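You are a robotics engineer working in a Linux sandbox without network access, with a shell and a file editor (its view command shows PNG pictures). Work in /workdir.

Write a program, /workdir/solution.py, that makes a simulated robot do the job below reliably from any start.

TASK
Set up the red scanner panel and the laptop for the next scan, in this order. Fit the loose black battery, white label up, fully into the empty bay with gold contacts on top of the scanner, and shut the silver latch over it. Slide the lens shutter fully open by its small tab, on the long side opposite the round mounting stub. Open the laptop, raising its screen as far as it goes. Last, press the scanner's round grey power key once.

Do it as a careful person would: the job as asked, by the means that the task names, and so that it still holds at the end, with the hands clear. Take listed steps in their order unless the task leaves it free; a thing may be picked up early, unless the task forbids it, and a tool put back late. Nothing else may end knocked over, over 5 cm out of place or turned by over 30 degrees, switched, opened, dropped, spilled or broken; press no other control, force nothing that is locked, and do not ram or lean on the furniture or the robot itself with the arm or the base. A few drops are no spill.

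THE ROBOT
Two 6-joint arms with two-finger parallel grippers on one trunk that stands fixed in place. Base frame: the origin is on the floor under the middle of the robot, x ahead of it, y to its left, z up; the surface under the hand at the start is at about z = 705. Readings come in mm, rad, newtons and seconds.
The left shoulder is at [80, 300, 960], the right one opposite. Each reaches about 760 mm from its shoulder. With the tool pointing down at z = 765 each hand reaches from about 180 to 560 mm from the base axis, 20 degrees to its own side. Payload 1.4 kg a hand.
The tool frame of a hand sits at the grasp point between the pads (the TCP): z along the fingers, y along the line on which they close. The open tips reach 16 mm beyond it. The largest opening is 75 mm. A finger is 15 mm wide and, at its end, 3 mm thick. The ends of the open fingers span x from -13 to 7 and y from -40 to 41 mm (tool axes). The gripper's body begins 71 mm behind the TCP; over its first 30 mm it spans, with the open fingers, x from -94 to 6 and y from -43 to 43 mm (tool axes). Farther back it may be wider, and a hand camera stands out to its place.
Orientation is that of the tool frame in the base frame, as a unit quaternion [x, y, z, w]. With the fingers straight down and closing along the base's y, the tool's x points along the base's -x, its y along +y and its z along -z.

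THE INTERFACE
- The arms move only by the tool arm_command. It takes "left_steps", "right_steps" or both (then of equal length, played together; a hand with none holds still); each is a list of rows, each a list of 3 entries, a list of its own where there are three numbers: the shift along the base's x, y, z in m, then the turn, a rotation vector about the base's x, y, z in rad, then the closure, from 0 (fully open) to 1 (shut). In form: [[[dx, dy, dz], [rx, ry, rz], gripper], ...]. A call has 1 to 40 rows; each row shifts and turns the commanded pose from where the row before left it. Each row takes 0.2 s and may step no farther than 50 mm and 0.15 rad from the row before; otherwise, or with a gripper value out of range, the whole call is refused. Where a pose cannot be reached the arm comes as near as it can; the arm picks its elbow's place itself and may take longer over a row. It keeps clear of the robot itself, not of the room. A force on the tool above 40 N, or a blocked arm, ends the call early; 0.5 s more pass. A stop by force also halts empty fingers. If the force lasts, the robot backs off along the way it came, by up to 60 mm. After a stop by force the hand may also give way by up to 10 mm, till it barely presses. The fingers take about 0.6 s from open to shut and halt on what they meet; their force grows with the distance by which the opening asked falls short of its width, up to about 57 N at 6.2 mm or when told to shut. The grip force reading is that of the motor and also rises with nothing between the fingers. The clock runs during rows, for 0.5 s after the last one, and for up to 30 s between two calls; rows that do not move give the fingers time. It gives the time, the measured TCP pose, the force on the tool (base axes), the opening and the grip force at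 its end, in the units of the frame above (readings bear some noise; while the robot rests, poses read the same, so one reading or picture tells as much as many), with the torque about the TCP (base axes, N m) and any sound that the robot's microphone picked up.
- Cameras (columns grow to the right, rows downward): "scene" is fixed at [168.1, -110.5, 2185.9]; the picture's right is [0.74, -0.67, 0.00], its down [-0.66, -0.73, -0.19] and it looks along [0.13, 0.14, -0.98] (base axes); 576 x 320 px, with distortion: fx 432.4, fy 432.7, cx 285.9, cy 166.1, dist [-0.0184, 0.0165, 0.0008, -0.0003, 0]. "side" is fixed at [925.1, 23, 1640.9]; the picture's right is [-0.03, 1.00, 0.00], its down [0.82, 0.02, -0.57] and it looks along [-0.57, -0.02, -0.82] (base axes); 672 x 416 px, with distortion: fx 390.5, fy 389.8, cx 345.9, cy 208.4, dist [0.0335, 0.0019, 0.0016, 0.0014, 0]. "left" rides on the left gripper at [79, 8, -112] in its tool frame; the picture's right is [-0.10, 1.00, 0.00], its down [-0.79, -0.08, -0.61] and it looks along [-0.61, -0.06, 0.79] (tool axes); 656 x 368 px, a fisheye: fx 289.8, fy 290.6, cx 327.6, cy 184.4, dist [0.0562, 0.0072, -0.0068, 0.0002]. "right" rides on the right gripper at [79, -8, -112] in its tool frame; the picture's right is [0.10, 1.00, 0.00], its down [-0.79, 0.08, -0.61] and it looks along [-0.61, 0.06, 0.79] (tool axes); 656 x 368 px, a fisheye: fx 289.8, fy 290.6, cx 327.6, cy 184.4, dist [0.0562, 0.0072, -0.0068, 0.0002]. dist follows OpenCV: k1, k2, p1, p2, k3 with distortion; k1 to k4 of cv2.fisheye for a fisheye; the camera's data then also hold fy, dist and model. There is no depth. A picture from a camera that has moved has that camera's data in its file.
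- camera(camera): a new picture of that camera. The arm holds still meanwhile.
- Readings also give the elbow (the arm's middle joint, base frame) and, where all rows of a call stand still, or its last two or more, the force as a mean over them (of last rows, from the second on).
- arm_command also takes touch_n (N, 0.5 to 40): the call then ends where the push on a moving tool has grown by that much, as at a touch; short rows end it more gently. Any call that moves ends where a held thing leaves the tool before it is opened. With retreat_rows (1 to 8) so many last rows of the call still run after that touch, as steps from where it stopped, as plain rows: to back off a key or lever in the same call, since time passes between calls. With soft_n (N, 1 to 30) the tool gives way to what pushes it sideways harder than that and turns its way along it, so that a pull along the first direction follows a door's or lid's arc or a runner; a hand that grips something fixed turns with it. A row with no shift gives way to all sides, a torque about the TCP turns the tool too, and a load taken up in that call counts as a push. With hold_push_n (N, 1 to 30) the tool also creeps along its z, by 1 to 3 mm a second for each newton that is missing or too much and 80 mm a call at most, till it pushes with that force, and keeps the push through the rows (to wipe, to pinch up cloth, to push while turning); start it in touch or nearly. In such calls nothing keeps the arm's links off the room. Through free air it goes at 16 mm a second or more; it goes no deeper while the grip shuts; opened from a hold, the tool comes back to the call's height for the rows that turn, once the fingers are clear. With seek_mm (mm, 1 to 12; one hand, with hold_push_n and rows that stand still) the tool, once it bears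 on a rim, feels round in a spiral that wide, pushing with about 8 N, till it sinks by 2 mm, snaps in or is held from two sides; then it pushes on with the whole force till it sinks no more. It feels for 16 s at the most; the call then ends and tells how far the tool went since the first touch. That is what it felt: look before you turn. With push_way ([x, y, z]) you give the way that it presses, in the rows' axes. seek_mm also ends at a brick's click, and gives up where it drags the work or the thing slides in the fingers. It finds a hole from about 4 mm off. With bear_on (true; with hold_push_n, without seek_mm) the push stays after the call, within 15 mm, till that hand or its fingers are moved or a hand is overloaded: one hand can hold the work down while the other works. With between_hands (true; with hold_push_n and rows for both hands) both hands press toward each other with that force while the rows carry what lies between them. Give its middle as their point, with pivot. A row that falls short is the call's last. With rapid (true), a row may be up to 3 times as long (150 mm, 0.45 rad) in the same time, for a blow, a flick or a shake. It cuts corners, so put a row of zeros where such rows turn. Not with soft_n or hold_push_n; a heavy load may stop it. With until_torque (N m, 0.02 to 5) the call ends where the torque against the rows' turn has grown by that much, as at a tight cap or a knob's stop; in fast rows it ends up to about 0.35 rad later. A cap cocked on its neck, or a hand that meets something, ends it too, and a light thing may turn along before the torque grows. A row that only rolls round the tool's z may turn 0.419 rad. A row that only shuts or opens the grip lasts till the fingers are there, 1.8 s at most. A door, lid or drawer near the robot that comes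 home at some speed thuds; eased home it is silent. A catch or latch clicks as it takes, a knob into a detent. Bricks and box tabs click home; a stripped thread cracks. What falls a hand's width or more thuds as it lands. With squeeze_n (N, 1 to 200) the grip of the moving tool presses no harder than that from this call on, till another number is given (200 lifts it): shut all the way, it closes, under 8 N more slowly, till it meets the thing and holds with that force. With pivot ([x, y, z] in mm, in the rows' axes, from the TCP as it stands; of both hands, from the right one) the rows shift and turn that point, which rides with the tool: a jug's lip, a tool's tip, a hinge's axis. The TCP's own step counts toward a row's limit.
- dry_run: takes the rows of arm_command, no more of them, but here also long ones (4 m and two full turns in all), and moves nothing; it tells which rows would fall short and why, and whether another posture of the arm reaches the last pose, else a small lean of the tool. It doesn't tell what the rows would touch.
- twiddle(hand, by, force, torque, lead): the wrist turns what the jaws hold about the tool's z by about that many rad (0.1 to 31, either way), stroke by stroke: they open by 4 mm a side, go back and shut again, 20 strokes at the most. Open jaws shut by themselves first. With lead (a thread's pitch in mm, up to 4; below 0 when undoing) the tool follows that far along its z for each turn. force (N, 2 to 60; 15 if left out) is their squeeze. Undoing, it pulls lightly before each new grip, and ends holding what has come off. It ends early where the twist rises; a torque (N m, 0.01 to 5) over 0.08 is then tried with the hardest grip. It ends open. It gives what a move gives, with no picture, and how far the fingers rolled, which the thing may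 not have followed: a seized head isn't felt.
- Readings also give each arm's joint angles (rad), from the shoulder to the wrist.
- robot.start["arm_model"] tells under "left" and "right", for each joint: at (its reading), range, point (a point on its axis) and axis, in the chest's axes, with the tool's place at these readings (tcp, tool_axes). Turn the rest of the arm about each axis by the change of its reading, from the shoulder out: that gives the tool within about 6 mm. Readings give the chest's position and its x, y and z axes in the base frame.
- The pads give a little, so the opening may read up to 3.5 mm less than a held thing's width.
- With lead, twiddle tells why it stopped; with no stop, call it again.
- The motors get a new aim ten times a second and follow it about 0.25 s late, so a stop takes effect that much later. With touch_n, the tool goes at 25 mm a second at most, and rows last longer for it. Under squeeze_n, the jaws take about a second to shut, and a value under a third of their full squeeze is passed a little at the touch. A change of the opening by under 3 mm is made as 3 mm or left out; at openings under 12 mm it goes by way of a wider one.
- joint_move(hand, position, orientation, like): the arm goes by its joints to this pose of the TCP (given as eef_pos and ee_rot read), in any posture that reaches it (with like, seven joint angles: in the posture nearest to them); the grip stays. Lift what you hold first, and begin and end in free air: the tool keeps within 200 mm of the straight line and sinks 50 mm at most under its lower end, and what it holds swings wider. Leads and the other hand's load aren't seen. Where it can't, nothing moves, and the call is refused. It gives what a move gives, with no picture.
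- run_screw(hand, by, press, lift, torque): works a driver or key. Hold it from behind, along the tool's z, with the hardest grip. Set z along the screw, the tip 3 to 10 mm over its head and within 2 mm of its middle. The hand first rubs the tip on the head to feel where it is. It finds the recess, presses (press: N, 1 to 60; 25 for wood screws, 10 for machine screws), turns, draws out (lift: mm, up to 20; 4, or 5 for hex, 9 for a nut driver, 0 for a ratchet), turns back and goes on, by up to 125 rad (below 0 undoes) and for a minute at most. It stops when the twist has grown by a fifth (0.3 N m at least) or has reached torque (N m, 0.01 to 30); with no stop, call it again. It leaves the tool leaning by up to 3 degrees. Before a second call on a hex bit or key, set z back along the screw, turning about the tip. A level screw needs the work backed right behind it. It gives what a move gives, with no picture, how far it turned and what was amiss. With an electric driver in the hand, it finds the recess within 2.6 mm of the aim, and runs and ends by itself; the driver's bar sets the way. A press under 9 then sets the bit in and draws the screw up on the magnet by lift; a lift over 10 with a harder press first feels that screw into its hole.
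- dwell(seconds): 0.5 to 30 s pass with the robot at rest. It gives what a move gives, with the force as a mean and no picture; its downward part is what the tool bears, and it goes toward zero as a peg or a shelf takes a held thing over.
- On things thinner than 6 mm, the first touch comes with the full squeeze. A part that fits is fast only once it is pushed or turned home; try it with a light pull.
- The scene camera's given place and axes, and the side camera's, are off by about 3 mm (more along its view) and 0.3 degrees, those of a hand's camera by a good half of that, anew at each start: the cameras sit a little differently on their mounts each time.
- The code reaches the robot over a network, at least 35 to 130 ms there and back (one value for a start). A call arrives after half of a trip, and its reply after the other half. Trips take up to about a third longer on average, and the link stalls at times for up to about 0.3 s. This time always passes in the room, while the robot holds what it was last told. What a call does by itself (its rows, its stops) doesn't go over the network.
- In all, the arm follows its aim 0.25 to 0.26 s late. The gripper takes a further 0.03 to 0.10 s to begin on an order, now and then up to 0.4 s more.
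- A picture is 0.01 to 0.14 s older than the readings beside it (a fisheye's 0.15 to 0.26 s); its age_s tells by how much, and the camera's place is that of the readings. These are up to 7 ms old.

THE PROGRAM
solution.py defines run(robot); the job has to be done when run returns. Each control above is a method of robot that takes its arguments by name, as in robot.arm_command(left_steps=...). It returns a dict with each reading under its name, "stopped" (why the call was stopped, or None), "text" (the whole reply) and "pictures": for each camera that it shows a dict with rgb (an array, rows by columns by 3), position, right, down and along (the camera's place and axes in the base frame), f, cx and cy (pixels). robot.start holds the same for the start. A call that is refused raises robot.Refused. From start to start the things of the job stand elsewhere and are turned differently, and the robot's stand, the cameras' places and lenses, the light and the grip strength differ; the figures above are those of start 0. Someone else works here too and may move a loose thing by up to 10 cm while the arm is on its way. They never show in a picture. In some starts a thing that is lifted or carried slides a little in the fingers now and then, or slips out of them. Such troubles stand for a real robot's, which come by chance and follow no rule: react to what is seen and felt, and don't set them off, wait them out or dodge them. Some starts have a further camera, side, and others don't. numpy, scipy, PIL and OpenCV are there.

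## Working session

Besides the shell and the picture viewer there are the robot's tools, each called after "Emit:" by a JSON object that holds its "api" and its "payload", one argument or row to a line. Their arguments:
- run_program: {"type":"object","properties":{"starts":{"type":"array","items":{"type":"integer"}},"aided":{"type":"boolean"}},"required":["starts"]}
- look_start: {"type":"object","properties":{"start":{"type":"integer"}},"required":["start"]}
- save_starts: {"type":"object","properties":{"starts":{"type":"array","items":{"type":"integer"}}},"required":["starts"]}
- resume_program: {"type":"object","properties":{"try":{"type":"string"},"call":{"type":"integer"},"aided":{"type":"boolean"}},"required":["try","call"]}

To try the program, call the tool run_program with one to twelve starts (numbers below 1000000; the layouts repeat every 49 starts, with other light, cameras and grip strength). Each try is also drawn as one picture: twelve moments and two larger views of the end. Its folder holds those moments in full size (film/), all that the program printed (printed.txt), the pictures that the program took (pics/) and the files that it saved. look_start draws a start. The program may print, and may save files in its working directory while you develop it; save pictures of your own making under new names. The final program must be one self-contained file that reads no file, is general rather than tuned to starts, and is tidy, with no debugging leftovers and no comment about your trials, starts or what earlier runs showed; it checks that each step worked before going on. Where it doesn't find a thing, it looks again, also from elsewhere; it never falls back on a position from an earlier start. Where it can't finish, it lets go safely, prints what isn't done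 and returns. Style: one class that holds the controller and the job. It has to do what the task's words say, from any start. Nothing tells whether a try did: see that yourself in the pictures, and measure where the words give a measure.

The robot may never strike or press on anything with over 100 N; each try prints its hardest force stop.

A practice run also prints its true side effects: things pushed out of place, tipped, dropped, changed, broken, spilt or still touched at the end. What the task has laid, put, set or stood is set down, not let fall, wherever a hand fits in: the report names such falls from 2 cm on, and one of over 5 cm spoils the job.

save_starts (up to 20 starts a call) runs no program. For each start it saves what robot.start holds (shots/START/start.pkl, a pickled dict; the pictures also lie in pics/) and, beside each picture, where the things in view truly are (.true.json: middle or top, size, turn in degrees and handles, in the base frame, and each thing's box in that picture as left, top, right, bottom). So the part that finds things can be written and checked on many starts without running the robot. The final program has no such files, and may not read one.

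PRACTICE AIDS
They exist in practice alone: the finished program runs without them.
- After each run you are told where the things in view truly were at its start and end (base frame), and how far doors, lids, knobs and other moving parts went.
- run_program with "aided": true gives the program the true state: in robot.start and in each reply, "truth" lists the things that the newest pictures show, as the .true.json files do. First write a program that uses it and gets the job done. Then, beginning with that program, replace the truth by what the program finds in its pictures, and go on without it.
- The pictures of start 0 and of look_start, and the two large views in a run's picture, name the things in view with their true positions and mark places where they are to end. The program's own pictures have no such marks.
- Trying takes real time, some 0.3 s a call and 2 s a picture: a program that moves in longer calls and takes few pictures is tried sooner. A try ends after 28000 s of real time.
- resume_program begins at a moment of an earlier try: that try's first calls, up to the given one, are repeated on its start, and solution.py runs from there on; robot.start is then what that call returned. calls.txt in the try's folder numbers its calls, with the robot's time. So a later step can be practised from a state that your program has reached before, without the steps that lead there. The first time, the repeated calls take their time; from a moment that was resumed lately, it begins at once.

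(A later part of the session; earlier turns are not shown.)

```bash
cd /workdir; cat src/40_motion.py src/50_find.py
```

```text
    # ----------------------------------------------------------------------- planning

    def clearance(self, hand, q, width, touch=(), moved=None):
        """The least gap between the arm at the joint angles q and all else; its tips may meet the parts in touch."""
        frames = {**self.frames(), **(moved or {})}
        arm, fingers, tips = arm_frames(hand, q), finger_balls(width), len(TIP_BALLS)
        if self.holder == hand and 'battery' not in (moved or {}):
            load = carry(inverse(frames[hand]) @ frames.pop('battery'),
                         np.column_stack(grid((-12, 12), np.linspace(-35, 35, 6), (7, 23))))
            fingers, tips = np.vstack([np.column_stack([load, np.full(len(load), 7)]), fingers]), tips + len(load)
        balls, links = np.vstack([fingers + [0, 0, 0, 1], HAND_BALLS + [0, 0, 0, 5]]), link_balls(arm)
        centres = np.concatenate([carry(arm[-1], balls[:, :3]), links[..., 2:, :3]], -2)
        radii = np.concatenate([balls[:, 3], links.reshape(-1, 4)[2:9, 3] + 5])
        gap = (norm(centres[..., len(balls) - 1, None, :] - links[..., :8, :3]) - links[..., :8, 3]).min(-1) - 12
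        for part, name, low, high in PARTS:
            if name in frames:
                first = tips if part in touch else 0
                distance = box_distance(carry(inverse(frames[name]), centres[..., first:, :]), low, high)
                gap = np.minimum(gap, (distance - radii[first:]).min(-1))
        other = arm_frames(OTHER[hand], PARK if moved is not None else self.joints(OTHER[hand]))
        for ball in np.vstack([link_balls(other)[::2], [[*carry(other[-1], [-10, 0, -75]), 105]]]):
            gap = np.minimum(gap, (norm(centres[..., len(fingers):, :] - ball[:3]) - 45).min(-1) - ball[3])
        return gap

    def room_around(self, name, places):
        """The least gap between a thing, at each of the places, and all other things."""
        frames, riders = self.frames(), self.riders(name)
        rims = [carry(inverse(frames[name]) @ frames[frame], box_rim(low, high))
                for _, frame, low, high in PARTS if frame in riders]
        points = carry(places, np.vstack(rims))
        return np.min([box_distance(carry(inverse(frames[frame]), points), low, high).min(-1)
                       for part, frame, low, high in PARTS
                       if frame in frames and frame not in riders and part != 'table'], 0)

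    def joint_room(self, hand, q):
        """How far the joints are from their ends and the elbow from full stretch."""
        read = q - self.state[SLOT[hand]]
        room = np.minimum(np.minimum(read, q) - LOWER, UPPER - np.maximum(read, q))
        room[..., 2] = np.minimum(room[..., 2], read[..., 2] - ELBOW_BEND - 0.1)
        return np.nan_to_num(room.min(-1), nan=-1)

    def rate(self, hand, paths, width, touch=(), moved=None, margin=0.0):
        """A score for each path of tool poses, the other arm parked, by joint room and clearance; -inf if it fails."""
        q = backward(hand, paths)
        room, score = self.joint_room(hand, q).min(-1), np.full(len(paths), -np.inf)
        rows = np.flatnonzero(room > 0.05)
        for part in np.array_split(rows, len(rows) // 300 + 1) if len(rows) else ():
            gap = self.clearance(hand, q[part], width, touch, moved or {}).min(-1) - margin
            score[part] = np.where(gap > 0, 30 * np.minimum(room[part], 0.3) + np.minimum(gap, 12), -np.inf)
        return score

    def best_path(self, paths, cost, width, hands=SIDE, **limits):
        """The hand and the index of the best of the paths, or (None, None)."""
        scores = {hand: self.rate(hand, paths, width, **limits) - cost for hand in hands}
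        hand = max(scores, key=lambda h: scores[h].max() + 2 * self.is_out(h))
        return (hand, int(scores[hand].argmax())) if np.isfinite(scores[hand].max()) else (None, None)

    def is_out(self, hand):
        return np.abs(self.read_joints(hand) - PARK).max() > 0.2

    def route(self, hand, goal):
        """Joint angles that lead clear of everything from the arm's present ones to the goal."""
        ends, width = np.array([self.joints(hand), goal]), max(self.width(hand), OPEN * (1 - self.closure[hand]))
        poses, gaps = forward(hand, ends), self.clearance(hand, ends, width)
        nodes = [ends, [PARK]] + [backward(hand, shift(z=up) @ poses @ shift(z=-back))
                                  for up, back in zip(*grid((0, 35, 80, 150), (0, 50, 120))) if up or back]
        blend = self.random.uniform(0, 1, (60, 1))
        nodes.append(ends[0] * blend + ends[1] * (1 - blend) + self.random.normal(-0.1, 0.4, (60, 6)))
        nodes = np.vstack(nodes)
        usable = self.joint_room(hand, nodes) > 0.03
        usable[usable] = self.clearance(hand, nodes[usable], width) > 10
        nodes = np.vstack([ends, nodes[2:][usable[2:]]])
        length = norm((nodes[:, None] - nodes) * JOINT_LEVER) + 10
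        proven = set()
        while True:
            before = dijkstra(length, indices=1, return_predecessors=True)[1]
            if before[0] < 0:
                return None
            chain = [0]
            while chain[-1] != 1:
                chain.append(before[chain[-1]])
            for a, b in set(zip(chain, chain[1:])) - proven:
                q = np.linspace(nodes[a], nodes[b], int(length[a, b] / 12) + 3)
                away = norm(forward(hand, q)[:, None, :3, 3] - poses[:, :3, 3])
                wanted = np.minimum(np.minimum(gaps - 2.5 + 0.2 * np.maximum(away - 25, 0), 18).min(1), 18)
                if (self.clearance(hand, q, width) < wanted).any():
                    length[a, b] = length[b, a] = 0
                    break
                proven.add((a, b))
            else:
                return nodes[chain[1:]]

    # ------------------------------------------------------------------------- moving

    def play(self, hand, path, pace=40.0, still=1, **options):
        """Commands the arm through the joint angles, pace mm a row; False if it was stopped or fell short."""
        corners = np.vstack([self.aim[hand], np.clip(path, LOWER + 0.01, UPPER - 0.01)])
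        corners[:, 2] = np.maximum(corners[:, 2], ELBOW_BEND + 0.06)
        fine = np.vstack([np.linspace(a, b, 12, endpoint=False) for a, b in zip(corners, corners[1:])] + [corners[-1]])
        poses = forward(hand, fine)
        angles = Rotation.from_matrix(poses[1:, :3, :3] @ poses[:-1, :3, :3].transpose(0, 2, 1)).magnitude()
        effort = np.maximum(norm(np.diff(poses[:, :3, 3], axis=0)) / pace, angles / min(0.12, pace / 150))
        effort = np.concatenate([[0], np.cumsum(effort + 1e-9)])
        marks = np.linspace(0, effort[-1], int(np.ceil(effort[-1])) + 1)
        q = np.column_stack([np.interp(marks, effort, column) for column in fine.T])
        q = np.vstack([q] + [q[-1]] * still)
        poses = forward(hand, q)
        rows = [[((b - a)[:3, 3] / 1000).tolist(), rotation_between(a, b).tolist(), self.closure[hand]]
                for a, b in zip(poses, poses[1:])]
        for first in range(0, len(rows), 40):
            self.take_readings(self.robot.arm_command(**{hand + '_steps': rows[first:first + 40]}, **options))
            for aim in q[first + 1:first + 41]:
                self.drag[hand] = np.clip(self.drag[hand] + aim - self.aim[hand], -SLACK, SLACK)
                self.aim[hand] = aim
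            short = self.readings['stopped'] or 'out of reach' in self.readings['text']
            if short:
                self.aim[hand], self.drag[hand] = self.read_joints(hand), np.zeros(6)
            if self.holder == hand and self.width(hand) < 25:
                self.place('battery', self.frame('battery'), [30] * 3 + [0.5] * 3)
                self.battery_known = False
                raise RuntimeError('the battery slipped out of the fingers')
            if short:
                return False
        return True

    def grip(self, hand, width, **options):
        """Opens or shuts the fingers to the width."""
        self.closure[hand] = float(np.clip(1 - width / OPEN, 0, 1))
        self.play(hand, [self.aim[hand]], still=3, **options)

    def wanted_joints(self, hand, poses):
        """The joint readings at which the tool is truly at the poses."""
        q = backward(hand, poses) - self.arm_error(hand)
        if np.isnan(q).any():
            raise RuntimeError('a pose is out of reach')
        return q

    def move(self, hand, *poses, pace=20.0, start=None, ahead=0.0, **options):
        """Takes the tool along straight lines through the poses.

        The aim moves on by as much as the tool has to from where it is (or from start), and by the joint
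        angles ahead, so sag and pressure are kept; a joint that turns back is first led through its slack.
        """
        corners, path = [self.tool(hand) if start is None else start, *poses], []
        for a, b in zip(corners, corners[1:]):
            for share in np.linspace(0, 1, int(norm((b - a)[:3, 3]) / 15) + 2)[1:]:
                path.append(a + (b - a) * share)
                path[-1][:3, :3] = Rotation.from_rotvec(share * rotation_between(a, b)).as_matrix() @ a[:3, :3]
        aims, drag = [self.aim[hand]], self.drag[hand]
        for step in np.diff(self.wanted_joints(hand, np.array([corners[0], *path])), axis=0):
            slack = np.clip(drag + 3 * step, -SLACK, SLACK) - drag
            aims, drag = aims + [aims[-1] + slack, aims[-1] + slack + step + ahead / len(path)], drag + slack
        return self.play(hand, aims[1:], pace, **options)

    def give(self, hand, force):
        """By how much the joints give under a force at the fingertips."""
        return tip_slopes(hand, self.joints(hand)) @ force / STIFFNESS

    def push(self, hand, poses, ways, limit, pace=8.0):
        """Takes the tool through the poses against a load in the given ways; False if it needs over limit newtons.

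        The load is learnt from how far the tool falls behind, and the aim runs ahead by what the joints give under it.
        """
        start, force, ahead = self.tool(hand), 0.0, np.zeros(6)
        for k in [*range(len(poses))] + [-1] * 3:
            give = self.give(hand, ways[k])
            if not self.move(hand, poses[k], pace=pace, start=start, ahead=force * give - ahead):
                return False
            start, ahead = poses[k], force * give
            behind = ((poses[k] - self.tool(hand)) @ TIP)[:3, 3] @ ways[k]
            force = max(force + behind / (give ** 2 @ STIFFNESS), 0)
            self.note('push %.1f N %.1f mm' % (force, behind), False, hand, poses[k])
            if force > limit or k < 0 and behind < 1.5:
                break
        return force <= limit and behind < 4

    def relax(self, hand):
        """Takes the pressure off: the aim goes to where the arm is."""
        self.play(hand, [self.read_joints(hand)], 15, still=0)
        self.drag[hand] = np.zeros(6)

    def miss(self, hand, pose):
        """How far the tool's tip and its turn, taken at 60 mm, are from the pose."""
        tool = self.tool(hand)
        return max(norm(((tool - pose) @ TIP)[:3, 3]), 60 * norm(rotation_between(tool, pose)))

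    def settle(self, hand, pose, within=1.0, tries=4, pace=15.0):
        """Moves the tool through free air to the pose, and again while it misses that."""
        for _ in range(tries):
            if self.miss(hand, pose) > within:
                self.move(hand, pose, pace=pace)

    def travel(self, hand, goal, width=None):
        """Takes the hand through free air to a pose or to joint angles; the other hand makes room first."""
        if np.ndim(goal) == 2:
            self.park(OTHER[hand])
            goal = backward(hand, goal)
        if width is not None:
            self.closure[hand] = 1 - width / OPEN
        for _ in range(3):
            route = self.route(hand, goal)
            if route is not None:
                if self.play(hand, route - self.arm_error(hand), 40):
                    return
        raise RuntimeError(f'the {hand} arm finds no free way')

    def park(self, hand):
        if self.is_out(hand):
            self.travel(hand, PARK + self.arm_error(hand))

    # ------------------------------------------------------------------ finding things

    def detect(self, view, name, centre=(450, 0), radius=750, floor=TABLE):
        """Searches a picture for a thing that stands on the floor height within radius of centre."""
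        marks, step, yaws, spread, enough = {
            'scanner': (SCANNER_MARKS, 10, range(0, 360, 6), [8, 8, 1, 0, 0, 0.06], 1.45),
            'laptop': (laptop_marks(self.value('lid')), 12, range(0, 360, 6), [12, 12, 1, 0, 0, 0.06], 1.42),
            'battery': (BATTERY_MARKS, 3.5, range(0, 180, 10), [3, 3, 0.5, 0.005, 0.005, 0.1], 1.72)}[name]
        before, results = (self.state.copy(), self.spread.copy(), dict(self.anchor), self.holder), []
        for score, pose in self.search(view, marks, centre, radius, step, np.array(yaws) * DEG, floor):
            self.place(name, pose, spread)
            self.forget_camera_link(view, name)
            share, count, state, new_spread = self.match(view, name)
            if count >= 16 and score + share > enough:
                results.append((score + share, (state, new_spread, dict(self.anchor), self.holder)))
            self.state, self.spread = before[0].copy(), before[1].copy()
        self.state, self.spread, self.anchor, self.holder = max(results, key=lambda r: r[0])[1] if results else before
        return bool(results)

    def forget_camera_link(self, view, name):
        """A thing that a camera has just found shares that camera's error: move the two together."""
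        slot = SLOT[name]
        values, axes = np.linalg.eigh(self.spread)
        root = axes * np.sqrt(np.maximum(values, 0))
        camera, thing = self.camera_frame(view), self.frame(name)
        moved = inverse(thing) @ self.camera_frame(view, self.state + 1e-3 * root.T) @ inverse(camera) @ thing / 1e-3
        ray = carry(inverse(thing), camera[:3, 3])
        root[slot][:2] += (moved[:, :2, 3] - moved[:, 2:3, 3] * ray[:2] / ray[2]).T
        root[slot][5] += moved[:, 1, 0]
        self.spread = root @ root.T

    def inspect(self, point, towards=UP, distances=(100, 150), hands=SIDE, shun=None):
        """A picture of the point by a hand camera, taken from about the direction towards."""
        turns = leaning((0, 20, 40, 60, 80), 30)
        poses = np.concatenate([at(point) @ turns @ shift(z=-distance) for distance in distances])
        eyes = carry(poses, HAND_BALLS[-1, :3])
        cost = 25 * angle_between(eyes - point, towards)
        cost += norm(eyes - point) / 30 + np.where(self.in_sight(eyes, point, self.frames()), 0, np.inf)
        if shun is not None:
            cost += 20 * np.exp(-norm(eyes - shun) / 60)
        best = (-np.inf, None, None)
        for hand in hands:
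            way = np.nan_to_num(norm((backward(hand, poses) - self.joints(hand)) * JOINT_LEVER))
            score = self.rate(hand, poses[:, None], self.width(hand), margin=25) - cost - way / 80
            score += 6 * self.is_out(hand)
            if score.max() > best[0]:
                best = score.max(), hand, poses[score.argmax()]
        if best[1] is None:
            raise RuntimeError('no hand can get a view')
        self.travel(*best[1:])
        return self.look(best[1])

    def survey(self):
        """Takes the hands out of the way and finds the scanner, the laptop and the battery."""
        for hand in SIDE:
            self.move(hand, shift(z=110) @ self.tool(hand), pace=40, still=0)
            self.play(hand, [PARK])
        views = [self.look(camera) for camera in self.fixed_cameras]
        for name in ('scanner', 'laptop', 'battery'):
            for view in views:
                if name in self.anchor:
                    self.correct(view, name)
                else:
                    self.detect(view, name)

    def calibrate(self, hand):
        """Learns an arm's errors from a picture of the scanner before that arm first goes near anything."""
        eye = None
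        for _ in range(3):
            if hand in self.calibrated:
                return
            view = self.inspect(carry(self.frame('scanner'), [20, 0, 75]), distances=(130, 170), hands=[hand], shun=eye)
            eye = self.camera_frame(view)[:3, 3]
            if self.see_scanner(view, least=45):
                self.calibrated.add(hand)
        if hand not in self.calibrated:
            raise RuntimeError('the scanner is not where it was seen')

    def see_scanner(self, view, least=25):
        """Corrects the scanner's place by a picture; searches for it if it has been moved."""
        return (self.correct(view, 'scanner', least=least)
                or self.detect(view, 'scanner', self.frame('scanner')[:2, 3], 160))
```

```bash
cd /workdir; cat src/60_battery.py src/70_controls.py
```

```text
    # ------------------------------------------------------------------------ battery

    def see_battery(self, view, radius=140):
        """Finds the battery, label up, near its last known place, and reads which way round it lies."""
        last = self.frame('battery')
        floors = (TABLE + RED_TOP, TABLE) if last[2, 3] > TABLE + 40 else (TABLE,)
        if not any(self.detect(view, 'battery', last[:2, 3], radius, floor) for floor in floors):
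            return False
        pose, to_camera = self.frame('battery'), inverse(self.camera_frame(view))
        lines = [project(view, carry(to_camera @ pose, np.column_stack(grid(xs, np.linspace(-28, 28, 57), [30]))))
                 for xs in (np.linspace(-9, -2, 8), np.linspace(2, 9, 8))]
        upper, lower = (sample(view['planes'][LIGHT], pixels).mean() for pixels in lines)
        if upper > lower:
            self.anchor['battery'] = self.anchor['battery'] @ turn('z', np.pi)
            signs = np.ones(len(self.state))
            signs[SLOT['battery']] = -1, -1, 1, -1, -1, 1
            self.state, self.spread = self.state * signs, self.spread * np.outer(signs, signs)
        self.battery_known = True
        return True

    def find_battery(self):
        view = self.inspect(carry(self.frame('battery'), [0, 0, 32]), distances=(90, 130))
        self.correct(view, 'scanner')
        if not self.see_battery(view):
            raise RuntimeError('the battery is not to be seen')

    def plan_carry(self):
        """The hand, the grasp and the goal of the next carry: the bay, or a stop for a better grasp."""
        here, scanner = self.frame('battery'), self.frame('scanner')
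        places = np.array([here, scanner @ BAY])
        scores = self.grasp_scores(places)
        direct = scores.min(0) - GRASP_COST
        if direct.max() < 6:
            x, y, yaw = grid((45, 75), (-90, -30, 105), np.arange(0, 360, 45) * DEG)
            stops = np.concatenate([scanner @ shift(x, y, RED_TOP) @ turn('z', yaw),
                                    here @ turn('z', np.arange(45, 360, 45) * DEG)])
            stops = stops[self.room_around('battery', stops) > 14]
            places, scores = np.concatenate([places, stops]), np.concatenate([scores, self.grasp_scores(stops)])
        carries = np.minimum(scores[:, None], scores) - GRASP_COST
        ease = carries.max((2, 3))
        worth = ease[:, 1].copy()
        for _ in range(2):
            worth = np.maximum(worth, np.minimum(ease + 8, worth).max(1) - 7)
        choices = np.minimum(ease[0] + 8, worth) - 7
        choices[:2] = -np.inf, ease[0, 1]
        goal = int(choices.argmax())
        if not np.isfinite(choices[goal]):
            return None
        hand, grasp = np.unravel_index(carries[0, goal].argmax(), carries.shape[2:])
        return list(SIDE)[hand], GRASPS[grasp], None if goal == 1 else places[goal]

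    def grasp_scores(self, places):
        """The scores of all grasps of the battery, by place, hand and grasp."""
        lifts = shift(z=np.array([0, 50.0]))
        return np.array([[self.rate(hand, lifts @ (pose @ GRASPS)[:, None], 52, ('battery', 'rim', 'strip', 'scanner')
                                    if pose[2, 3] > TABLE + 40 else ('battery',), {'battery': pose}, 1.0)
                          for hand in SIDE] for pose in places])

    def pick(self, hand, grasp):
        """Takes the battery with the grasp; False if it is no longer where the plan took it to be."""
        self.calibrate(hand)
        planned = self.frame('battery')
        self.travel(hand, shift(z=60) @ planned @ grasp, 58)
        for height in (24, 0):
            view = self.look(hand)
            self.correct(view, 'scanner')
            if not self.see_battery(view):
                self.battery_known = False
            change = inverse(planned) @ self.frame('battery')
            if not self.battery_known or norm(change[:2, 3]) > 15 or abs(heading(change)) > 10 * DEG:
                self.move(hand, shift(z=height + 15) @ self.tool(hand))
                return False
            pose = shift(z=height) @ self.frame('battery') @ grasp
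            self.settle(hand, pose, 1.5, 3)
        self.grip(hand, 0)
        if not 33 < self.width(hand) < 42:
            self.battery_known = False
            raise RuntimeError('the fingers missed the battery')
        held = inverse(self.tool(hand) @ inverse(grasp)) @ self.frame('battery')
        self.place('battery', self.tool(hand) @ inverse(grasp) @ shift(0, *held[1:3, 3]), [1, 2, 2, 0.03, 0.01, 0.01], hand)
        self.move(hand, shift(z=35) @ pose)
        self.see_held(hand)
        return True

    def see_held(self, hand):
        """Measures how the battery sits in the fingers, where it may have slid, and where the scanner is."""
        view = self.look(hand)
        self.doubt('battery', [0.1, 0.4, 0.4, 0.008, 0.002, 0.002])
        if not self.correct(view, 'battery', share=0.8):
            self.doubt('battery', [0.3, 5, 5, 0.15, 0.01, 0.01])
            self.correct(view, 'battery', share=0.7)
        self.correct(view, 'scanner')

    def holding_at(self, hand, pose):
        """The tool pose that puts the held battery at the pose."""
        return pose @ inverse(self.frame('battery')) @ self.tool(hand)

    def let_go(self, hand):
        """Opens the fingers round the battery, which stands on something, and draws them out."""
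        self.holder, pose = 'room', self.frame('battery')
        self.place('battery', pose, [2, 2, 2, 0.04, 0.04, 0.04])
        self.relax(hand)
        self.grip(hand, 54)
        self.move(hand, shift(z=45) @ self.tool(hand))

    def set_down(self, hand, pose):
        """Sets the held battery down at the pose."""
        offset = inverse(self.frame('scanner')) @ pose
        self.travel(hand, self.holding_at(hand, shift(z=35) @ pose))
        self.see_held(hand)
        pose = self.frame('scanner') @ offset if pose[2, 3] > TABLE + 40 else pose
        self.settle(hand, self.holding_at(hand, shift(z=35) @ pose), 2, 1)
        self.move(hand, self.holding_at(hand, shift(z=-12) @ pose), pace=8)
        self.let_go(hand)

    def in_bay(self):
        """How far the battery is from its seat: sideways, upward and by its tilt."""
        seat = inverse(self.frame('scanner') @ BAY) @ self.frame('battery')
        return norm(seat[:2, 3]), seat[2, 3], angle_between(seat[:3, 2], UP)

    def is_seated(self):
        return np.less(self.in_bay(), (3, 2.5, 3 * DEG)).all()

    def insert(self, hand):
        """Dips a corner of the held battery into the bay, slides it to the walls, levels it and presses it home."""
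        def tool(side, inward, height, tilted):
            corner = np.array([19 * side, -31, 0])
            tilt = turn('x', 4 * DEG * tilted) @ turn('y', 7 * DEG * side * tilted)
            pose = at(corner + [-side * inward, inward, height]) @ tilt @ at(-corner)
            return self.holding_at(hand, self.frame('scanner') @ BAY @ pose)

        self.travel(hand, shift(z=45) @ tool(1, 5, 0, 0))
        self.see_held(hand)
        paths = np.array([[tool(side, 4, 12, 1), tool(side, 0, 5, 1)] for side in (1, -1)])
        side = (1, -1)[self.rate(hand, paths, self.width(hand), ('rim', 'strip', 'post', 'bar')).argmax()]
        for _ in range(4):
            self.settle(hand, tool(side, 4, 15, 1), 2, 2)
            self.see_held(hand)
            self.settle(hand, tool(side, 4, 11, 1), 1.5, 3)
            self.note('hover', False)
            self.heard, sag = '', self.aim[hand] - self.read_joints(hand)
            self.move(hand, tool(side, 4, 3, 1), pace=6)
            self.note('down', False)
            self.move(hand, tool(side, -8, 2, 1), tool(side, -6, -2, 0), tool(side, 0, -8, 0), pace=6)
            self.note('in', False)
            for force in (8, 8):
                if 'snap' not in self.heard and self.in_bay()[1] < 5:
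                    self.play(hand, [self.aim[hand] + self.give(hand, -force * UP)], 8)
            self.relax(hand)
            self.see_held(hand)
            self.note('end', False)
            if 'snap' in self.heard or self.is_seated():
                self.let_go(hand)
                return
            self.play(hand, [self.read_joints(hand) + sag], 10, still=0)
            self.move(hand, shift(z=12) @ self.tool(hand), pace=8)
        raise RuntimeError('the battery does not go into the bay')

    def fit_battery(self):
        for _ in range(8):
            if not self.battery_known:
                self.find_battery()
            self.bring_within_reach('scanner', self.plan_carry)
            hand, grasp, goal = self.plan_carry()
            if not self.pick(hand, grasp):
                continue
            if goal is not None:
                self.set_down(hand, goal)
                continue
            self.insert(hand)
            self.correct(self.look(hand), 'scanner', 'battery')
            self.note('left', False)
            if self.is_seated():
                self.place('battery', self.frame('scanner') @ BAY, [0.5] * 3 + [0.005] * 3, 'scanner')
                return True
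        return False

    # --------------------------------------------------------- latch, shutter and key

    def plan_slide(self, points, ways, touch, moved):
        """The hand and its poses, in the scanner's frame, that come down beside a part and push it along the points.

        Each point gives the tips' lowest height. The first pose hovers, the second stands short of the first point.
        """
        scanner = self.frame('scanner')
        turns = turn('z', -heading(scanner)) @ leaning((0, 8, 16, 30, 45, 60))
        poses = shift(z=tip_lead(turns, [-UP])) @ touching(points, ways, turns)
        start = at(-12 * ways[0]) @ poses[:, :1]
        paths = np.concatenate([shift(z=45) @ start, start, poses], 1)
        moved = {name: scanner @ frames[[0, 0, *range(len(points))]] for name, frames in moved.items()}
        cost = 12 * angle_between(turns[:, :3, 2], -UP) + 0.25 * tip_lead(turns, ways).max(1)
        hand, index = self.best_path(scanner @ paths, cost, 0, touch=touch, moved=moved)
        return hand and (hand, paths[index], ways)

    def slide(self, hand, path, ways):
        """Comes down beside a part of the scanner, pushes it along the path, and draws back."""
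        self.calibrate(hand)
        self.travel(hand, self.frame('scanner') @ path[0], 0)
        for height in (22, 0):
            self.see_scanner(self.look(hand))
            self.settle(hand, self.frame('scanner') @ shift(z=height) @ path[1], 2, 3)
        scanner = self.frame('scanner')
        arrived = self.push(hand, scanner @ path[2:], ways @ scanner[:3, :3].T, 10)
        self.relax(hand)
        back = at(-8 * scanner[:3, :3] @ ways[-1]) @ self.tool(hand)
        self.move(hand, back, shift(z=45) @ back, pace=12)
        return arrived

    def plan_latch(self):
        bars = LATCH_PIVOT @ turn('z', np.linspace(self.value('latch'), 95 * DEG, 6))
        return self.plan_slide(carry(bars, [42, -3, 106]), bars[:, :3, 1], ('bar', 'fin'), {'latch': bars})

    def shut_latch(self):
        self.bring_within_reach('scanner', self.plan_latch)
        hand, path, ways = self.plan_latch()
        arrived = self.slide(hand, path, ways)
        self.assume('latch', np.pi / 2, 0.05)
        self.look(hand)
        view = self.inspect(carry(self.frame('latch'), [30, 0, 105]), distances=(60, 100))
        self.correct(view, 'scanner', 'battery')
        return arrived

    def plan_shutter(self):
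        tabs = shift(y=np.linspace(self.value('shutter'), SHUTTER_TRAVEL + 3, 3))
        plans = (self.plan_slide(carry(tabs, point), tabs[:, :3, 1], ('tab',), {'shutter': tabs})
                 for point in ([133, 7, 36], [135, 7, 43]))
        return next(filter(None, plans), None)

    def open_shutter(self):
        self.bring_within_reach('scanner', self.plan_shutter)
        hand, path, ways = self.plan_shutter()
        arrived = self.slide(hand, path, ways)
        self.assume('shutter', SHUTTER_TRAVEL, 2)
        self.look(hand)
        view = self.inspect(carry(self.frame('shutter'), [135, 11, 40]), self.frame('scanner')[:3, :3] @ [1, 0, 1], (60, 100))
        self.correct(view, 'scanner')
        return arrived

    def plan_key(self):
        """The hand and its pose, in the scanner's frame, with the shut tips on the power key."""
        scanner = self.frame('scanner')
        turns = turn('z', -heading(scanner)) @ leaning((0, 8, 16, 30, 45, 60))
        poses = touching(POWER_KEY, -UP[None], turns)
        paths = scanner @ shift(z=np.array([45, 3])) @ poses
        hand, index = self.best_path(paths, 15 * angle_between(turns[:, :3, 2], -UP), 0, touch=('strip', 'scanner'))
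        return hand and (hand, poses[index, 0])

    def press_power_key(self):
        self.bring_within_reach('scanner', self.plan_key)
        hand, pose = self.plan_key()
        self.calibrate(hand)
        self.travel(hand, self.frame('scanner') @ shift(z=45) @ pose, 0)
        for height in (22, 12, 6):
            self.see_scanner(self.look(hand))
            self.settle(hand, self.frame('scanner') @ shift(z=height) @ pose, 1.5, 3)
        pose = self.frame('scanner') @ pose
        self.note('key', False, hand, pose)
        self.move(hand, shift(z=-4) @ pose, pace=5)
        self.note('key', False, hand, pose)
        self.play(hand, [self.aim[hand] + self.give(hand, -10 * UP)], 8)
        self.note('key', False, hand, pose)
        self.relax(hand)
        self.move(hand, shift(z=45) @ self.tool(hand), pace=15)
        self.look(hand)
        return True
```

```bash
cd /workdir; cat src/75_laptop.py src/80_drag.py; cat tools/dbg.py tools/plans.py tools/off.py tools/pr; cat exp/e9.py
```

```text
    # ------------------------------------------------------------------------- laptop

    def see_laptop(self):
        """Measures the laptop's place and its lid's angle with a hand camera and the fixed ones."""
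        lid = self.frame('lid')
        way = -lid[:3, 2] - self.frame('laptop')[:3, 1]
        view = self.inspect(carry(lid, [0, -130, -25]), way + [0, 0, max(0.3 - way[2], 0)], (220, 300, 380))
        seen = False
        for view in [*map(self.look, self.fixed_cameras), view]:
            seen = self.correct(view, 'laptop', 'screen', share=0.5)
        return seen

    def lid_strokes(self, angles):
        """Ways to push the lid through the angles: poses in the laptop's frame, and scores by hand and angle."""
        laptop, lids = self.frame('laptop'), HINGE @ turn('x', -angles)
        turns = turn('z', -heading(laptop)) @ leaning((50, 65, 80, 95), 90)
        turns = turns[turns[:, 1, 2] > 0.35]
        spots = np.column_stack(grid(np.linspace(-180, 180, 7), (-230, -175, -130, -100), [-3.5]))
        poses = np.concatenate([touching(carry(lids, spot), lids[:, :3, 2], turns) for spot in spots])
        slant = angle_between(poses[..., :3, 2], lids[:, :3, 2])
        cost = 6 * slant + np.repeat(-1200 / spots[:, 1], len(turns))[:, None]
        scores = np.full((len(SIDE),) + cost.shape, -np.inf)
        for side, hand in enumerate(SIDE):
            rows = np.arange(len(poses))
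            for k in range(len(angles)):
                rows = rows[slant[rows, k] < 72 * DEG]
                backs = at(np.outer((0, -25) if k == 0 else [0], lids[k, :3, 2]))
                scores[side, rows, k] = self.rate(hand, laptop @ backs @ poses[rows, k, None], 0, ('lid',),
                                                  {'lid': laptop @ lids[k]}, 2) - cost[rows, k]
                rows = rows[np.isfinite(scores[side, rows, k])]
        return poses, np.minimum.accumulate(scores, -1)

    def lid_within_reach(self):
        """Whether both the next and the last stretch of the lid's way can be pushed."""
        now, end = self.value('lid'), LID_STOP + 4 * DEG
        return all(np.isfinite(self.lid_strokes(np.linspace(*stretch, 2))[1][..., -1].max())
                   for stretch in ((end, max(now, 105 * DEG)), (now, min(now + 35 * DEG, end))))

    def raise_lid(self):
        """Pushes the lid from inside as far as one stroke can."""
        end = LID_STOP + 4 * DEG
        angles = np.linspace(self.value('lid'), end, int(abs(end - self.value('lid')) / (10 * DEG)) + 2)
        poses, scores = self.lid_strokes(angles)
        scores += 25 * angles + 8 * (angles == end) + [[[3 * self.is_out(hand)]] for hand in SIDE]
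        scores[..., 0] = -np.inf
        if not np.isfinite(scores.max()):
            raise RuntimeError('the lid is out of reach')
        side, index, last = np.unravel_index(scores.argmax(), scores.shape)
        hand, path, angles = list(SIDE)[side], poses[index, :last + 1], angles[:last + 1]
        self.note('stroke %s %s %s' % (hand, np.round(angles[[0, -1]] / DEG), self.rel(HINGE @ turn('x', -angles[0]), path[0] @ TIP)), None)
        self.calibrate(hand)
        ways = (self.frame('laptop') @ turn('x', -angles))[:, :3, 2]
        self.travel(hand, at(-25 * ways[0]) @ self.frame('laptop') @ path[0], 0)
        self.correct(self.look(hand), 'laptop', 'screen')
        path = self.frame('laptop') @ path
        self.settle(hand, at(-15 * ways[0]) @ path[0], 4, 2)
        self.push(hand, path, ways, 16, 15)
        tip = carry(inverse(self.frame('laptop') @ HINGE) @ self.tool(hand), TIP[:3, 3])
        self.assume('lid', np.arctan2(tip[2], -tip[1]) + 2 * DEG, 3 * DEG)
        self.note('lid by tip %.1f' % (self.value('lid') / DEG), None)
        self.relax(hand)
        self.move(hand, at(-30 * self.frame('lid')[:3, 2]) @ self.tool(hand))
        self.doubt('laptop', [3, 3, 0, 0, 0, 0.02])

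    def open_laptop(self):
        for _ in range(6):
            self.see_laptop()
            self.note('lid %.1f laptop %s' % (self.value('lid') / DEG, self.rel(np.eye(4), self.frame('laptop') @ shift(-30.3, -137.65))), None)
            if self.value('lid') > LID_STOP - 4 * DEG:
                return True
            self.bring_within_reach('laptop', self.lid_within_reach)
            self.raise_lid()
        return False

    # ------------------------------------------------- sliding the scanner or the laptop

    def holds(self, name):
        """Where a hand can pull or push a thing, in its frame: (point, directions, tool poses, opening, parts)."""
        holds = []
        if name == 'scanner':
            walls = [((123, y, 45), 180) for y in (-145, -70, 85, 145)] + [((-68, y, 40), 0) for y in (-135, 135)]
            walls += [((x, 160 * end, 40), -90 * end) for x in (0, 100) for end in (-1, 1)]
            stub, bar = shift(-112, 0, 35), LATCH_PIVOT @ turn('z', self.value('latch')) @ shift(36, 0, 101)
            holds.append((stub[:3, 3], range(0, 360, 30), pinching(stub, range(-60, 61, 15), 14), OPEN, ('stub',)))
            if self.value('latch') < 15 * DEG:
                holds.append((bar[:3, 3], (-5, -25, -45), pinching(bar, range(-60, 61, 10), 8), 40, ('bar', 'fin')))
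        else:
            walls = [((x, -284, 20), 90) for x in range(-170, 171, 85)] + [((-204, -260, 20), 0)]
            walls += [((204, y, 20), 180) for y in (-255, -140, -30)]
            swivel, flip = grid(np.arange(-45, 46, 15) * DEG, (0, np.pi))
            for x in range(-160, 161, 80):
                edge = HINGE @ turn('x', -self.value('lid')) @ shift(x, -254, 2.5)
                poses = edge @ turn('z', swivel) @ turn('x', -np.pi / 2) @ turn('z', flip)
                holds.append((edge[:3, 3], range(-150, -29, 20), poses, 50, ()))
        for point, direction in walls:
            way = turn('z', direction * DEG)[None, :3, 0]
            turns = leaning((20, 45, 65), 45)
            poses = touching(np.array(point), way, turns[turns[:, :3, 2] @ way[0] > 0.25])[:, 0]
            holds.append((np.array(point), direction + np.array([-15, 0, 15]), poses, 0, ('scanner', 'strip', 'base')))
        return holds

    def plan_drag(self, name, cost, works):
        """The cheapest stroke that a hand can make and at whose end the test works holds."""
        here, frames, strokes = self.frame(name), self.frames(), []
        for hold in self.holds(name):
            for direction in np.array(hold[1]) * DEG:
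                path = slid(name, hold[0], direction, 26)
                gaps = self.room_around(name, here @ path)
                free = np.minimum.accumulate(gaps) > min(gaps[0], 15) - 2
                strokes += [(price, path[:k + 1], direction, hold) for k, price in enumerate(cost(here @ path))
                            if k >= 2 and k % 2 == 0 and free[k] and np.isfinite(price)]
        hopeless = set()
        for _, path, direction, (point, _, poses, opening, touch) in sorted(strokes, key=lambda stroke: stroke[0]):
            if (*point, direction) in hopeless:
                continue
            way, marks = turn('z', direction)[:3, 0], path[[0, 0, 0, len(path) // 2, -1]]
            hover = poses @ shift(z=-45) if opening else at(40 * UP - 20 * way) @ poses
            paths = here @ marks @ np.stack([hover, poses if opening else at(-20 * way) @ poses] + [poses] * 3, 1)
            moved = {rider: here @ marks @ inverse(here) @ frames[rider] for rider in self.riders(name)}
            slant = angle_between(poses[:, :3, 2], way)
            hand, index = self.best_path(paths, -4 * np.abs(np.cos(slant)), opening, touch=touch, moved=moved, margin=2)
            if hand is None:
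                hopeless.add((*point, direction))
            elif self.holds_at(name, here @ path[[-3, -1]], works):
                return hand, hover[index], poses[index], opening, path, way
        return None

    def holds_at(self, name, places, test):
        """Whether the test holds with the thing at each of the places."""
        for place in places:
            with self.supposing(name, place):
                passed = test()
            if not passed:
                return False
        return True

    def drag(self, name, hand, hover, pose, opening, path, way):
        """Takes hold of a thing, or sets the shut tips against it, and slides it along the path."""
        edges = ('scanner',) if name == 'scanner' else ('laptop', 'screen')
        self.note('drag %s %s hold %s way %s to %s' % (name, hand, self.rel(np.eye(4), pose), np.round(way, 2), self.rel(FOOTING[name][0], path[-1] @ FOOTING[name][0])), None)
        self.calibrate(hand)
        self.travel(hand, self.frame(name) @ hover, opening)
        self.correct(self.look(hand), *edges)
        here = self.frame(name)
        self.home.setdefault(name, here)
        self.settle(hand, here @ hover, 3, 1)
        self.settle(hand, here @ at(-15 * way * (not opening)) @ pose, 2.5, 3)
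        if opening:
            self.grip(hand, 0)
        if not opening or self.width(hand) > 3:
            start = self.tool(hand) if opening else here @ pose
            marks = here @ path[np.linspace(0, len(path) - 1, len(path) // 2 + 2).round().astype(int)]
            self.push(hand, marks @ inverse(here) @ start, marks[:, :3, :3] @ way, 32, 12)
            self.relax(hand)
            tools = here @ path @ inverse(here) @ start
            reached = norm(tools[:, :3, 3] - self.tool(hand)[:3, 3]).argmin()
            self.place(name, here @ path[reached], [12, 12, 1, 0, 0, 0.1])
        if opening:
            self.grip(hand, opening)
        back = self.tool(hand) @ inverse(pose) @ hover
        self.move(hand, back if opening else at(-20 * self.frame(name)[:3, :3] @ way) @ self.tool(hand), back)
        guess = self.frame(name)
        if name == 'scanner':
            self.see_scanner(self.inspect(carry(self.frame(name), [20, 0, 75]), distances=(130, 170)))
        else:
            self.doubt('lid', 4 * DEG)
            self.see_laptop()
        C = FOOTING[name][0]
        self.note('dragged %s guess %s; from home %s' % (self.rel(here @ C, self.frame(name) @ C), self.rel(here @ C, guess @ C), self.rel(self.home[name] @ C, self.frame(name) @ C)), None)

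    def bring_within_reach(self, name, plan):
        """Slides a thing, as little as is needed, till the plan for the next step can be made."""
        for _ in range(3):
            if plan():
                return
            home = self.home.get(name, self.frame(name))
            stroke = self.plan_drag(name, lambda ends: displacement(name, home, ends), plan)
            if stroke is None:
                break
            self.drag(name, *stroke)
        if not plan():
            raise RuntimeError(f'the {name} is out of reach')

    def put_back(self, name, works=lambda: True):
        """Slides a thing back toward where it stood, as far as the test works still holds; True once it is near."""
        for _ in range(6):
            now = displacement(name, self.home[name], self.frame(name)) if name in self.home else 0

            def cost(ends):
                left = displacement(name, self.home[name], ends)
                return np.where(left < now - 0.15, left, np.inf)

            stroke = now > 0.5 and self.plan_drag(name, cost, works)
            if not stroke:
                break
            self.drag(name, *stroke)
        return now < 0.85


import pickle, time
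class Dbg(ScanSetup):
    def __init__(s, robot):
        s.views = []; s.T = []; s.t0 = time.time()
        if 'scene' not in robot.start['pictures']: robot.start['pictures']['scene'] = None
        super().__init__(robot)
    def look(s, camera):
        v = super().look(camera)
        s.views.append(dict(pic={k: x for k, x in v.items() if k not in ('planes', 'free')}, **s.snapshot()))
        return v
    def snapshot(s):
        d = {k: x for k, x in s.__dict__.items() if k not in ('robot', 'views', 'T', 't0')}
        d['readings'] = {k: x for k, x in s.readings.items() if k not in ('pictures', 'truth', 'arm_model')}
        return pickle.loads(pickle.dumps(d))
    def correct(s, view, *names, **kw):
        m = s.match(view, *names); ok = super().correct(view, *names, **kw)
        print('  see', len(s.views) - 1, view['name'], names, '%.2f' % m[0], m[1], ok)
        return ok
    def play(s, hand, *a, **kw):
        ok = super().play(hand, *a, **kw)
        s.T.append((hand, s.readings['t'], s.aim[hand].copy(), s.read[hand].copy(), s.readings[hand + '_ft_force'], s.readings[hand + '_ft_torque'], s.width(hand)))
        extra = [l for l in s.readings['text'].split('\n') if l.split(':')[0] not in s.readings and l.strip()]
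        if extra or not ok: print('  !!', hand, s.readings['t'], s.readings['stopped'], ' | '.join(extra)[:300])
        return ok
    def take_readings(s, r):
        if r.get('heard'): print('  HEARD', r['t'], r['heard'])
        super().take_readings(r)
    def show(s, hand, pose=None, tag=''):
        r = s.readings; o = '%s %s t%.0f' % (tag, hand[0], r['t'])
        if pose is not None: o += ' err %s %s' % (np.round((s.tool(hand) - pose)[:3, 3], 1), np.round(rotation_between(pose, s.tool(hand)) / DEG, 1))
        print(o, 'F', r[hand + '_ft_force'], 'w', r[hand + '_width'], r[hand + '_finger_force'])
    def rel(s, a, b):
        D = inverse(a) @ b
        return np.round(np.r_[D[:3, 3], Rotation.from_matrix(D[:3, :3]).as_rotvec() / DEG], 1)
    def dump(s):
        s.views.append(dict(pic=None, **s.snapshot())); pickle.dump(s.views, open('views.pkl', 'wb')); pickle.dump(s.T, open('calls.pkl', 'wb'))
    def note(s, tag, see=True, hand=None, pose=None):
        if see is None: return print(tag, 't%.0f' % s.readings['t'])
        if hand: return s.show(hand, pose, tag)
        if see: s.see_held(s.holder); s.show(s.holder)
        print(tag, 'in bay', s.rel(s.frame('scanner') @ BAY, s.frame('battery')))
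    def pick(s, hand, grasp):
        print('pick', hand, 'pitch %.0f' % (np.arcsin(-grasp[2, 0]) / DEG), grasp[:3, 3].round(0), 'battery at', s.rel(np.eye(4), s.frame('battery'))); return super().pick(hand, grasp)
    def set_down(s, hand, pose):
        print('set down at', s.rel(s.frame('scanner'), pose)); return super().set_down(hand, pose)
    def plan_drag(s, *a):
        t = time.process_time(); r = super().plan_drag(*a); print('plan_drag %.1fs' % (time.process_time() - t)); return r
def guarded(robot, job):
    j = Dbg(robot)
    try: job(j)
    except Exception:
        import traceback, sys; traceback.print_exc(file=sys.stdout)
    j.dump(); print(('.' * 99 + '\n') * 0, end='')
"""offline: which plans exist per layout, and which drag would be chosen"""
from off import *
def job(s):
    j=shot(s); F=true_frames(s)
    for n in F: j.place(n,F[n],[1]*6)
    for h in SIDE: j.read[h]=PARK.copy()
    return j
def rel(a,b):
    D=inverse(a)@b; return np.round([*D[:2,3],heading(D)/DEG])
def need(j,name,plan,tag):
    t=time.time()
    if plan(): return ''
    home=j.home.setdefault(name,j.frame(name)); C=FOOTING[name][0]
    st=j.plan_drag(name,lambda e:displacement(name,home,e),plan)
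    if st is None: return ' %s:NONE(%.0fs)'%(tag,time.time()-t)
    j.place(name,j.frame(name)@st[4][-1],[1]*6)
    return ' %s:%s%s w%s %s(%.0fs)'%(tag,st[0][0],st[2][:3,3].round(),round(np.arctan2(st[5][1],st[5][0])/DEG),rel(home@C,j.frame(name)@C),time.time()-t)
def back(j,name):
    o=''
    for _ in range(6):
        if name not in j.home: break
        now=displacement(name,j.home[name],j.frame(name))
        if now<0.5: break
        st=j.plan_drag(name,lambda e:np.where(displacement(name,j.home[name],e)<now-0.15,displacement(name,j.home[name],e),np.inf),lambda:True)
        if st is None: o+=' STUCK%.1f'%now; break
        j.place(name,j.frame(name)@st[4][-1],[1]*6); o+=' back:%s%s->%.1f'%(st[0][0],st[2][:3,3].round(),displacement(name,j.home[name],j.frame(name)))
    return o
if __name__=='__main__':
  for s in map(int,sys.argv[1:]):
    j=job(s); o='%2d'%s
    o+=need(j,'scanner',j.plan_carry,'bay')
    j.place('battery',j.frame('scanner')@BAY,[1]*6,'scanner')
    o+=need(j,'scanner',j.plan_latch,'latch'); j.assume('latch',np.pi/2,0.1)
    o+=need(j,'scanner',j.plan_shutter,'tab'); j.assume('shutter',34,0.1)
    o+=back(j,'scanner')
    o+=need(j,'laptop',j.lid_within_reach,'lid'); j.assume('lid',LID_STOP,0.1)
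    o+=back(j,'laptop')
    o+=need(j,'scanner',j.plan_key,'key')
    print(o,flush=True)
import sys,pickle,time; sys.path.insert(0,'/workdir/tools')
from sol import *
import sol
from truth import truth
from mont import mont
class Fake:
    def __init__(s,start): s.start=start; s.pics=dict(start['pictures'])
    def camera(s,camera): return {'pictures':{camera:s.pics[camera]}}
def shot(s): return ScanSetup(Fake(pickle.load(open(f'/workdir/shots/{s}/start.pkl','rb'))))
def true_frames(T):
    if not isinstance(T,dict): T=truth(T)
    P=lambda t:shift(*t['centre'][:2],TABLE)@turn('z',t['yaw']*DEG)
    return dict(scanner=P(T['red scanner panel']),battery=P(T['battery pack']),laptop=P(T['laptop'])@shift(30.3,137.65))
def diff(A,B): D=inverse(B)@A; return np.round([*D[:3,3],heading(D)/DEG],1)
def draw(j,view,names,k=1,g=0.6,crop=None):
    im=cv2.resize((255*(view['rgb'][...,::-1]/255.)**g*(0.75+0.25*view['free'][...,None])).astype(np.uint8),None,fx=k,fy=k,interpolation=cv2.INTER_CUBIC)
    for n in names:
        e,px,nn,sc=j.visible_edges(view,EDGES[n],j.state)
        if not len(e): continue
        off,c=find_edges(view,e['colour'],px,nn,np.full(len(e),2.5))
        for p,o,cc in zip(px,off,c): cv2.circle(im,np.int32(np.round(((p+.5)*k-.5)*8)).tolist(),9,(0,255,0) if cc>0.035 and abs(o)<1.5 else (255,80,0),-1,cv2.LINE_AA,3)
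    return im
def load(run): return pickle.load(open(f'/workdir/runs/{run}/views.pkl','rb'))
def restore(d):
    """(job, view) as they were when the picture was taken"""
    j=ScanSetup.__new__(ScanSetup); j.__dict__.update({k:x for k,x in pickle.loads(pickle.dumps(d)).items() if k!='pic'})
    if 'read' not in d: j.take_readings(j.readings)
    if d['pic'] is None: return j,None
    v=dict(d['pic']); v['planes']=colour_planes(v['rgb']); v['free']=j.free_pixels(v); return j,v
def ortho(j,view,frame,o,ex,ey,ur,vr,k=5,g=0.45,step=10):
    us=np.arange(ur[0],ur[1],1/k); vs=np.arange(vr[1],vr[0],-1/k); U,W=np.meshgrid(us,vs)
    P=np.array(o,float)+U[...,None]*np.array(ex,float)+W[...,None]*np.array(ey,float)
    im=cv2.remap(view['rgb'],project(view,carry(inverse(j.camera_frame(view))@frame,P.reshape(-1,3))).reshape(U.shape+(2,)).astype(np.float32),None,cv2.INTER_CUBIC)
    im=im[...,::-1].astype(np.float32); im=(255*np.clip(im/max(np.percentile(im,97),1),0,1)**g).astype(np.uint8).copy()
    for u in range(int(np.ceil(ur[0]/step))*step,int(ur[1]),step):
        x=int((u-ur[0])*k); cv2.putText(im,str(u),(x-10,im.shape[0]-4),0,0.35,(255,0,0))
        for w in range(int(np.ceil(vr[0]/step))*step,int(vr[1]),step): cv2.circle(im,(x,int((vr[1]-w)*k)),1,(0,255,0),-1)
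    for w in range(int(np.ceil(vr[0]/step))*step,int(vr[1]),step): cv2.putText(im,str(w),(0,int((vr[1]-w)*k)+3),0,0.35,(255,0,0))
    return im
#!/bin/bash
# prints a run's log without blank lines; default: the newest run
d=${1:+$(ls -d /workdir/runs/$1* | tail -1)}; d=${d:-$(ls -dt /workdir/runs/* | head -1)}; echo $d; grep -v '^$' $d/printed.txt | cut -c1-${2:-200}
def run(robot): guarded(robot, job)
def job(j):
    j.survey()
    for _ in range(5):
        if not j.battery_known: j.find_battery()
        hand,grasp,goal=j.plan_carry()
        if j.pick(hand,grasp):
            if goal is None: break
            j.set_down(hand,goal)
    def tool(x,y,z,pitch=0,roll=0):
        c=np.array([19.*np.sign(roll),-31,0])
        return j.holding_at(hand,j.frame('scanner')@BAY@at(c+[x,y,z])@turn('x',pitch*DEG)@turn('y',roll*DEG)@at(-c))
    def now(tag): print('   ',tag,j.rel(j.frame('scanner')@BAY,j.frame('battery')),'F',j.readings[hand+'_ft_force'],'lag',np.round((j.aim[hand]-j.read[hand])/DEG,1))
    j.travel(hand,tool(0,10,45)); j.see_held(hand)
    j.settle(hand,tool(0,0,18),1,3); j.see_held(hand)
    for kind,bx,by in [('S',0,0),('S',0,2),('S',0,0),('T',0,0),('T',2,2),('T',-2,-2),('T',2,-2),('T',-2,2)]:
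        print('TRIAL',kind,bx,by)
        if kind=='S':
            P=[tool(bx,by,z) for z in (11,7,3,-6)]
        else:
            P=[tool(bx-3,by+3,11,4,7),tool(bx-3,by+3,3,4,7)]
        for k in range(4):
            if j.miss(hand,P[0])>0.8: j.move(hand,P[0],pace=12); print('    miss %.1f'%j.miss(hand,P[0]),np.round((j.tool(hand)-P[0])[:3,3],1))
        now('hover'); lead=j.aim[hand]-j.read[hand]; 
        if kind=='S':
            for p in P[1:]: j.move(hand,p,pace=6); now('down')
        else:
            j.move(hand,P[1],pace=6); now('down')
            Q=tool(bx+7,by-7,2,4,7); j.move(hand,Q,pace=6); now('corner')
            Q2=tool(bx+6,by-6,-2); j.move(hand,Q2,start=Q,pace=6); now('level')
            j.move(hand,tool(bx,by,-8),start=Q2,pace=6); now('centre')
        j.see_held(hand); now('SEEN')
        j.play(hand,[j.read[hand]+lead],10)
        j.move(hand,shift(z=14)@j.tool(hand),pace=8); now('out')
    print('\n'*2500)
```

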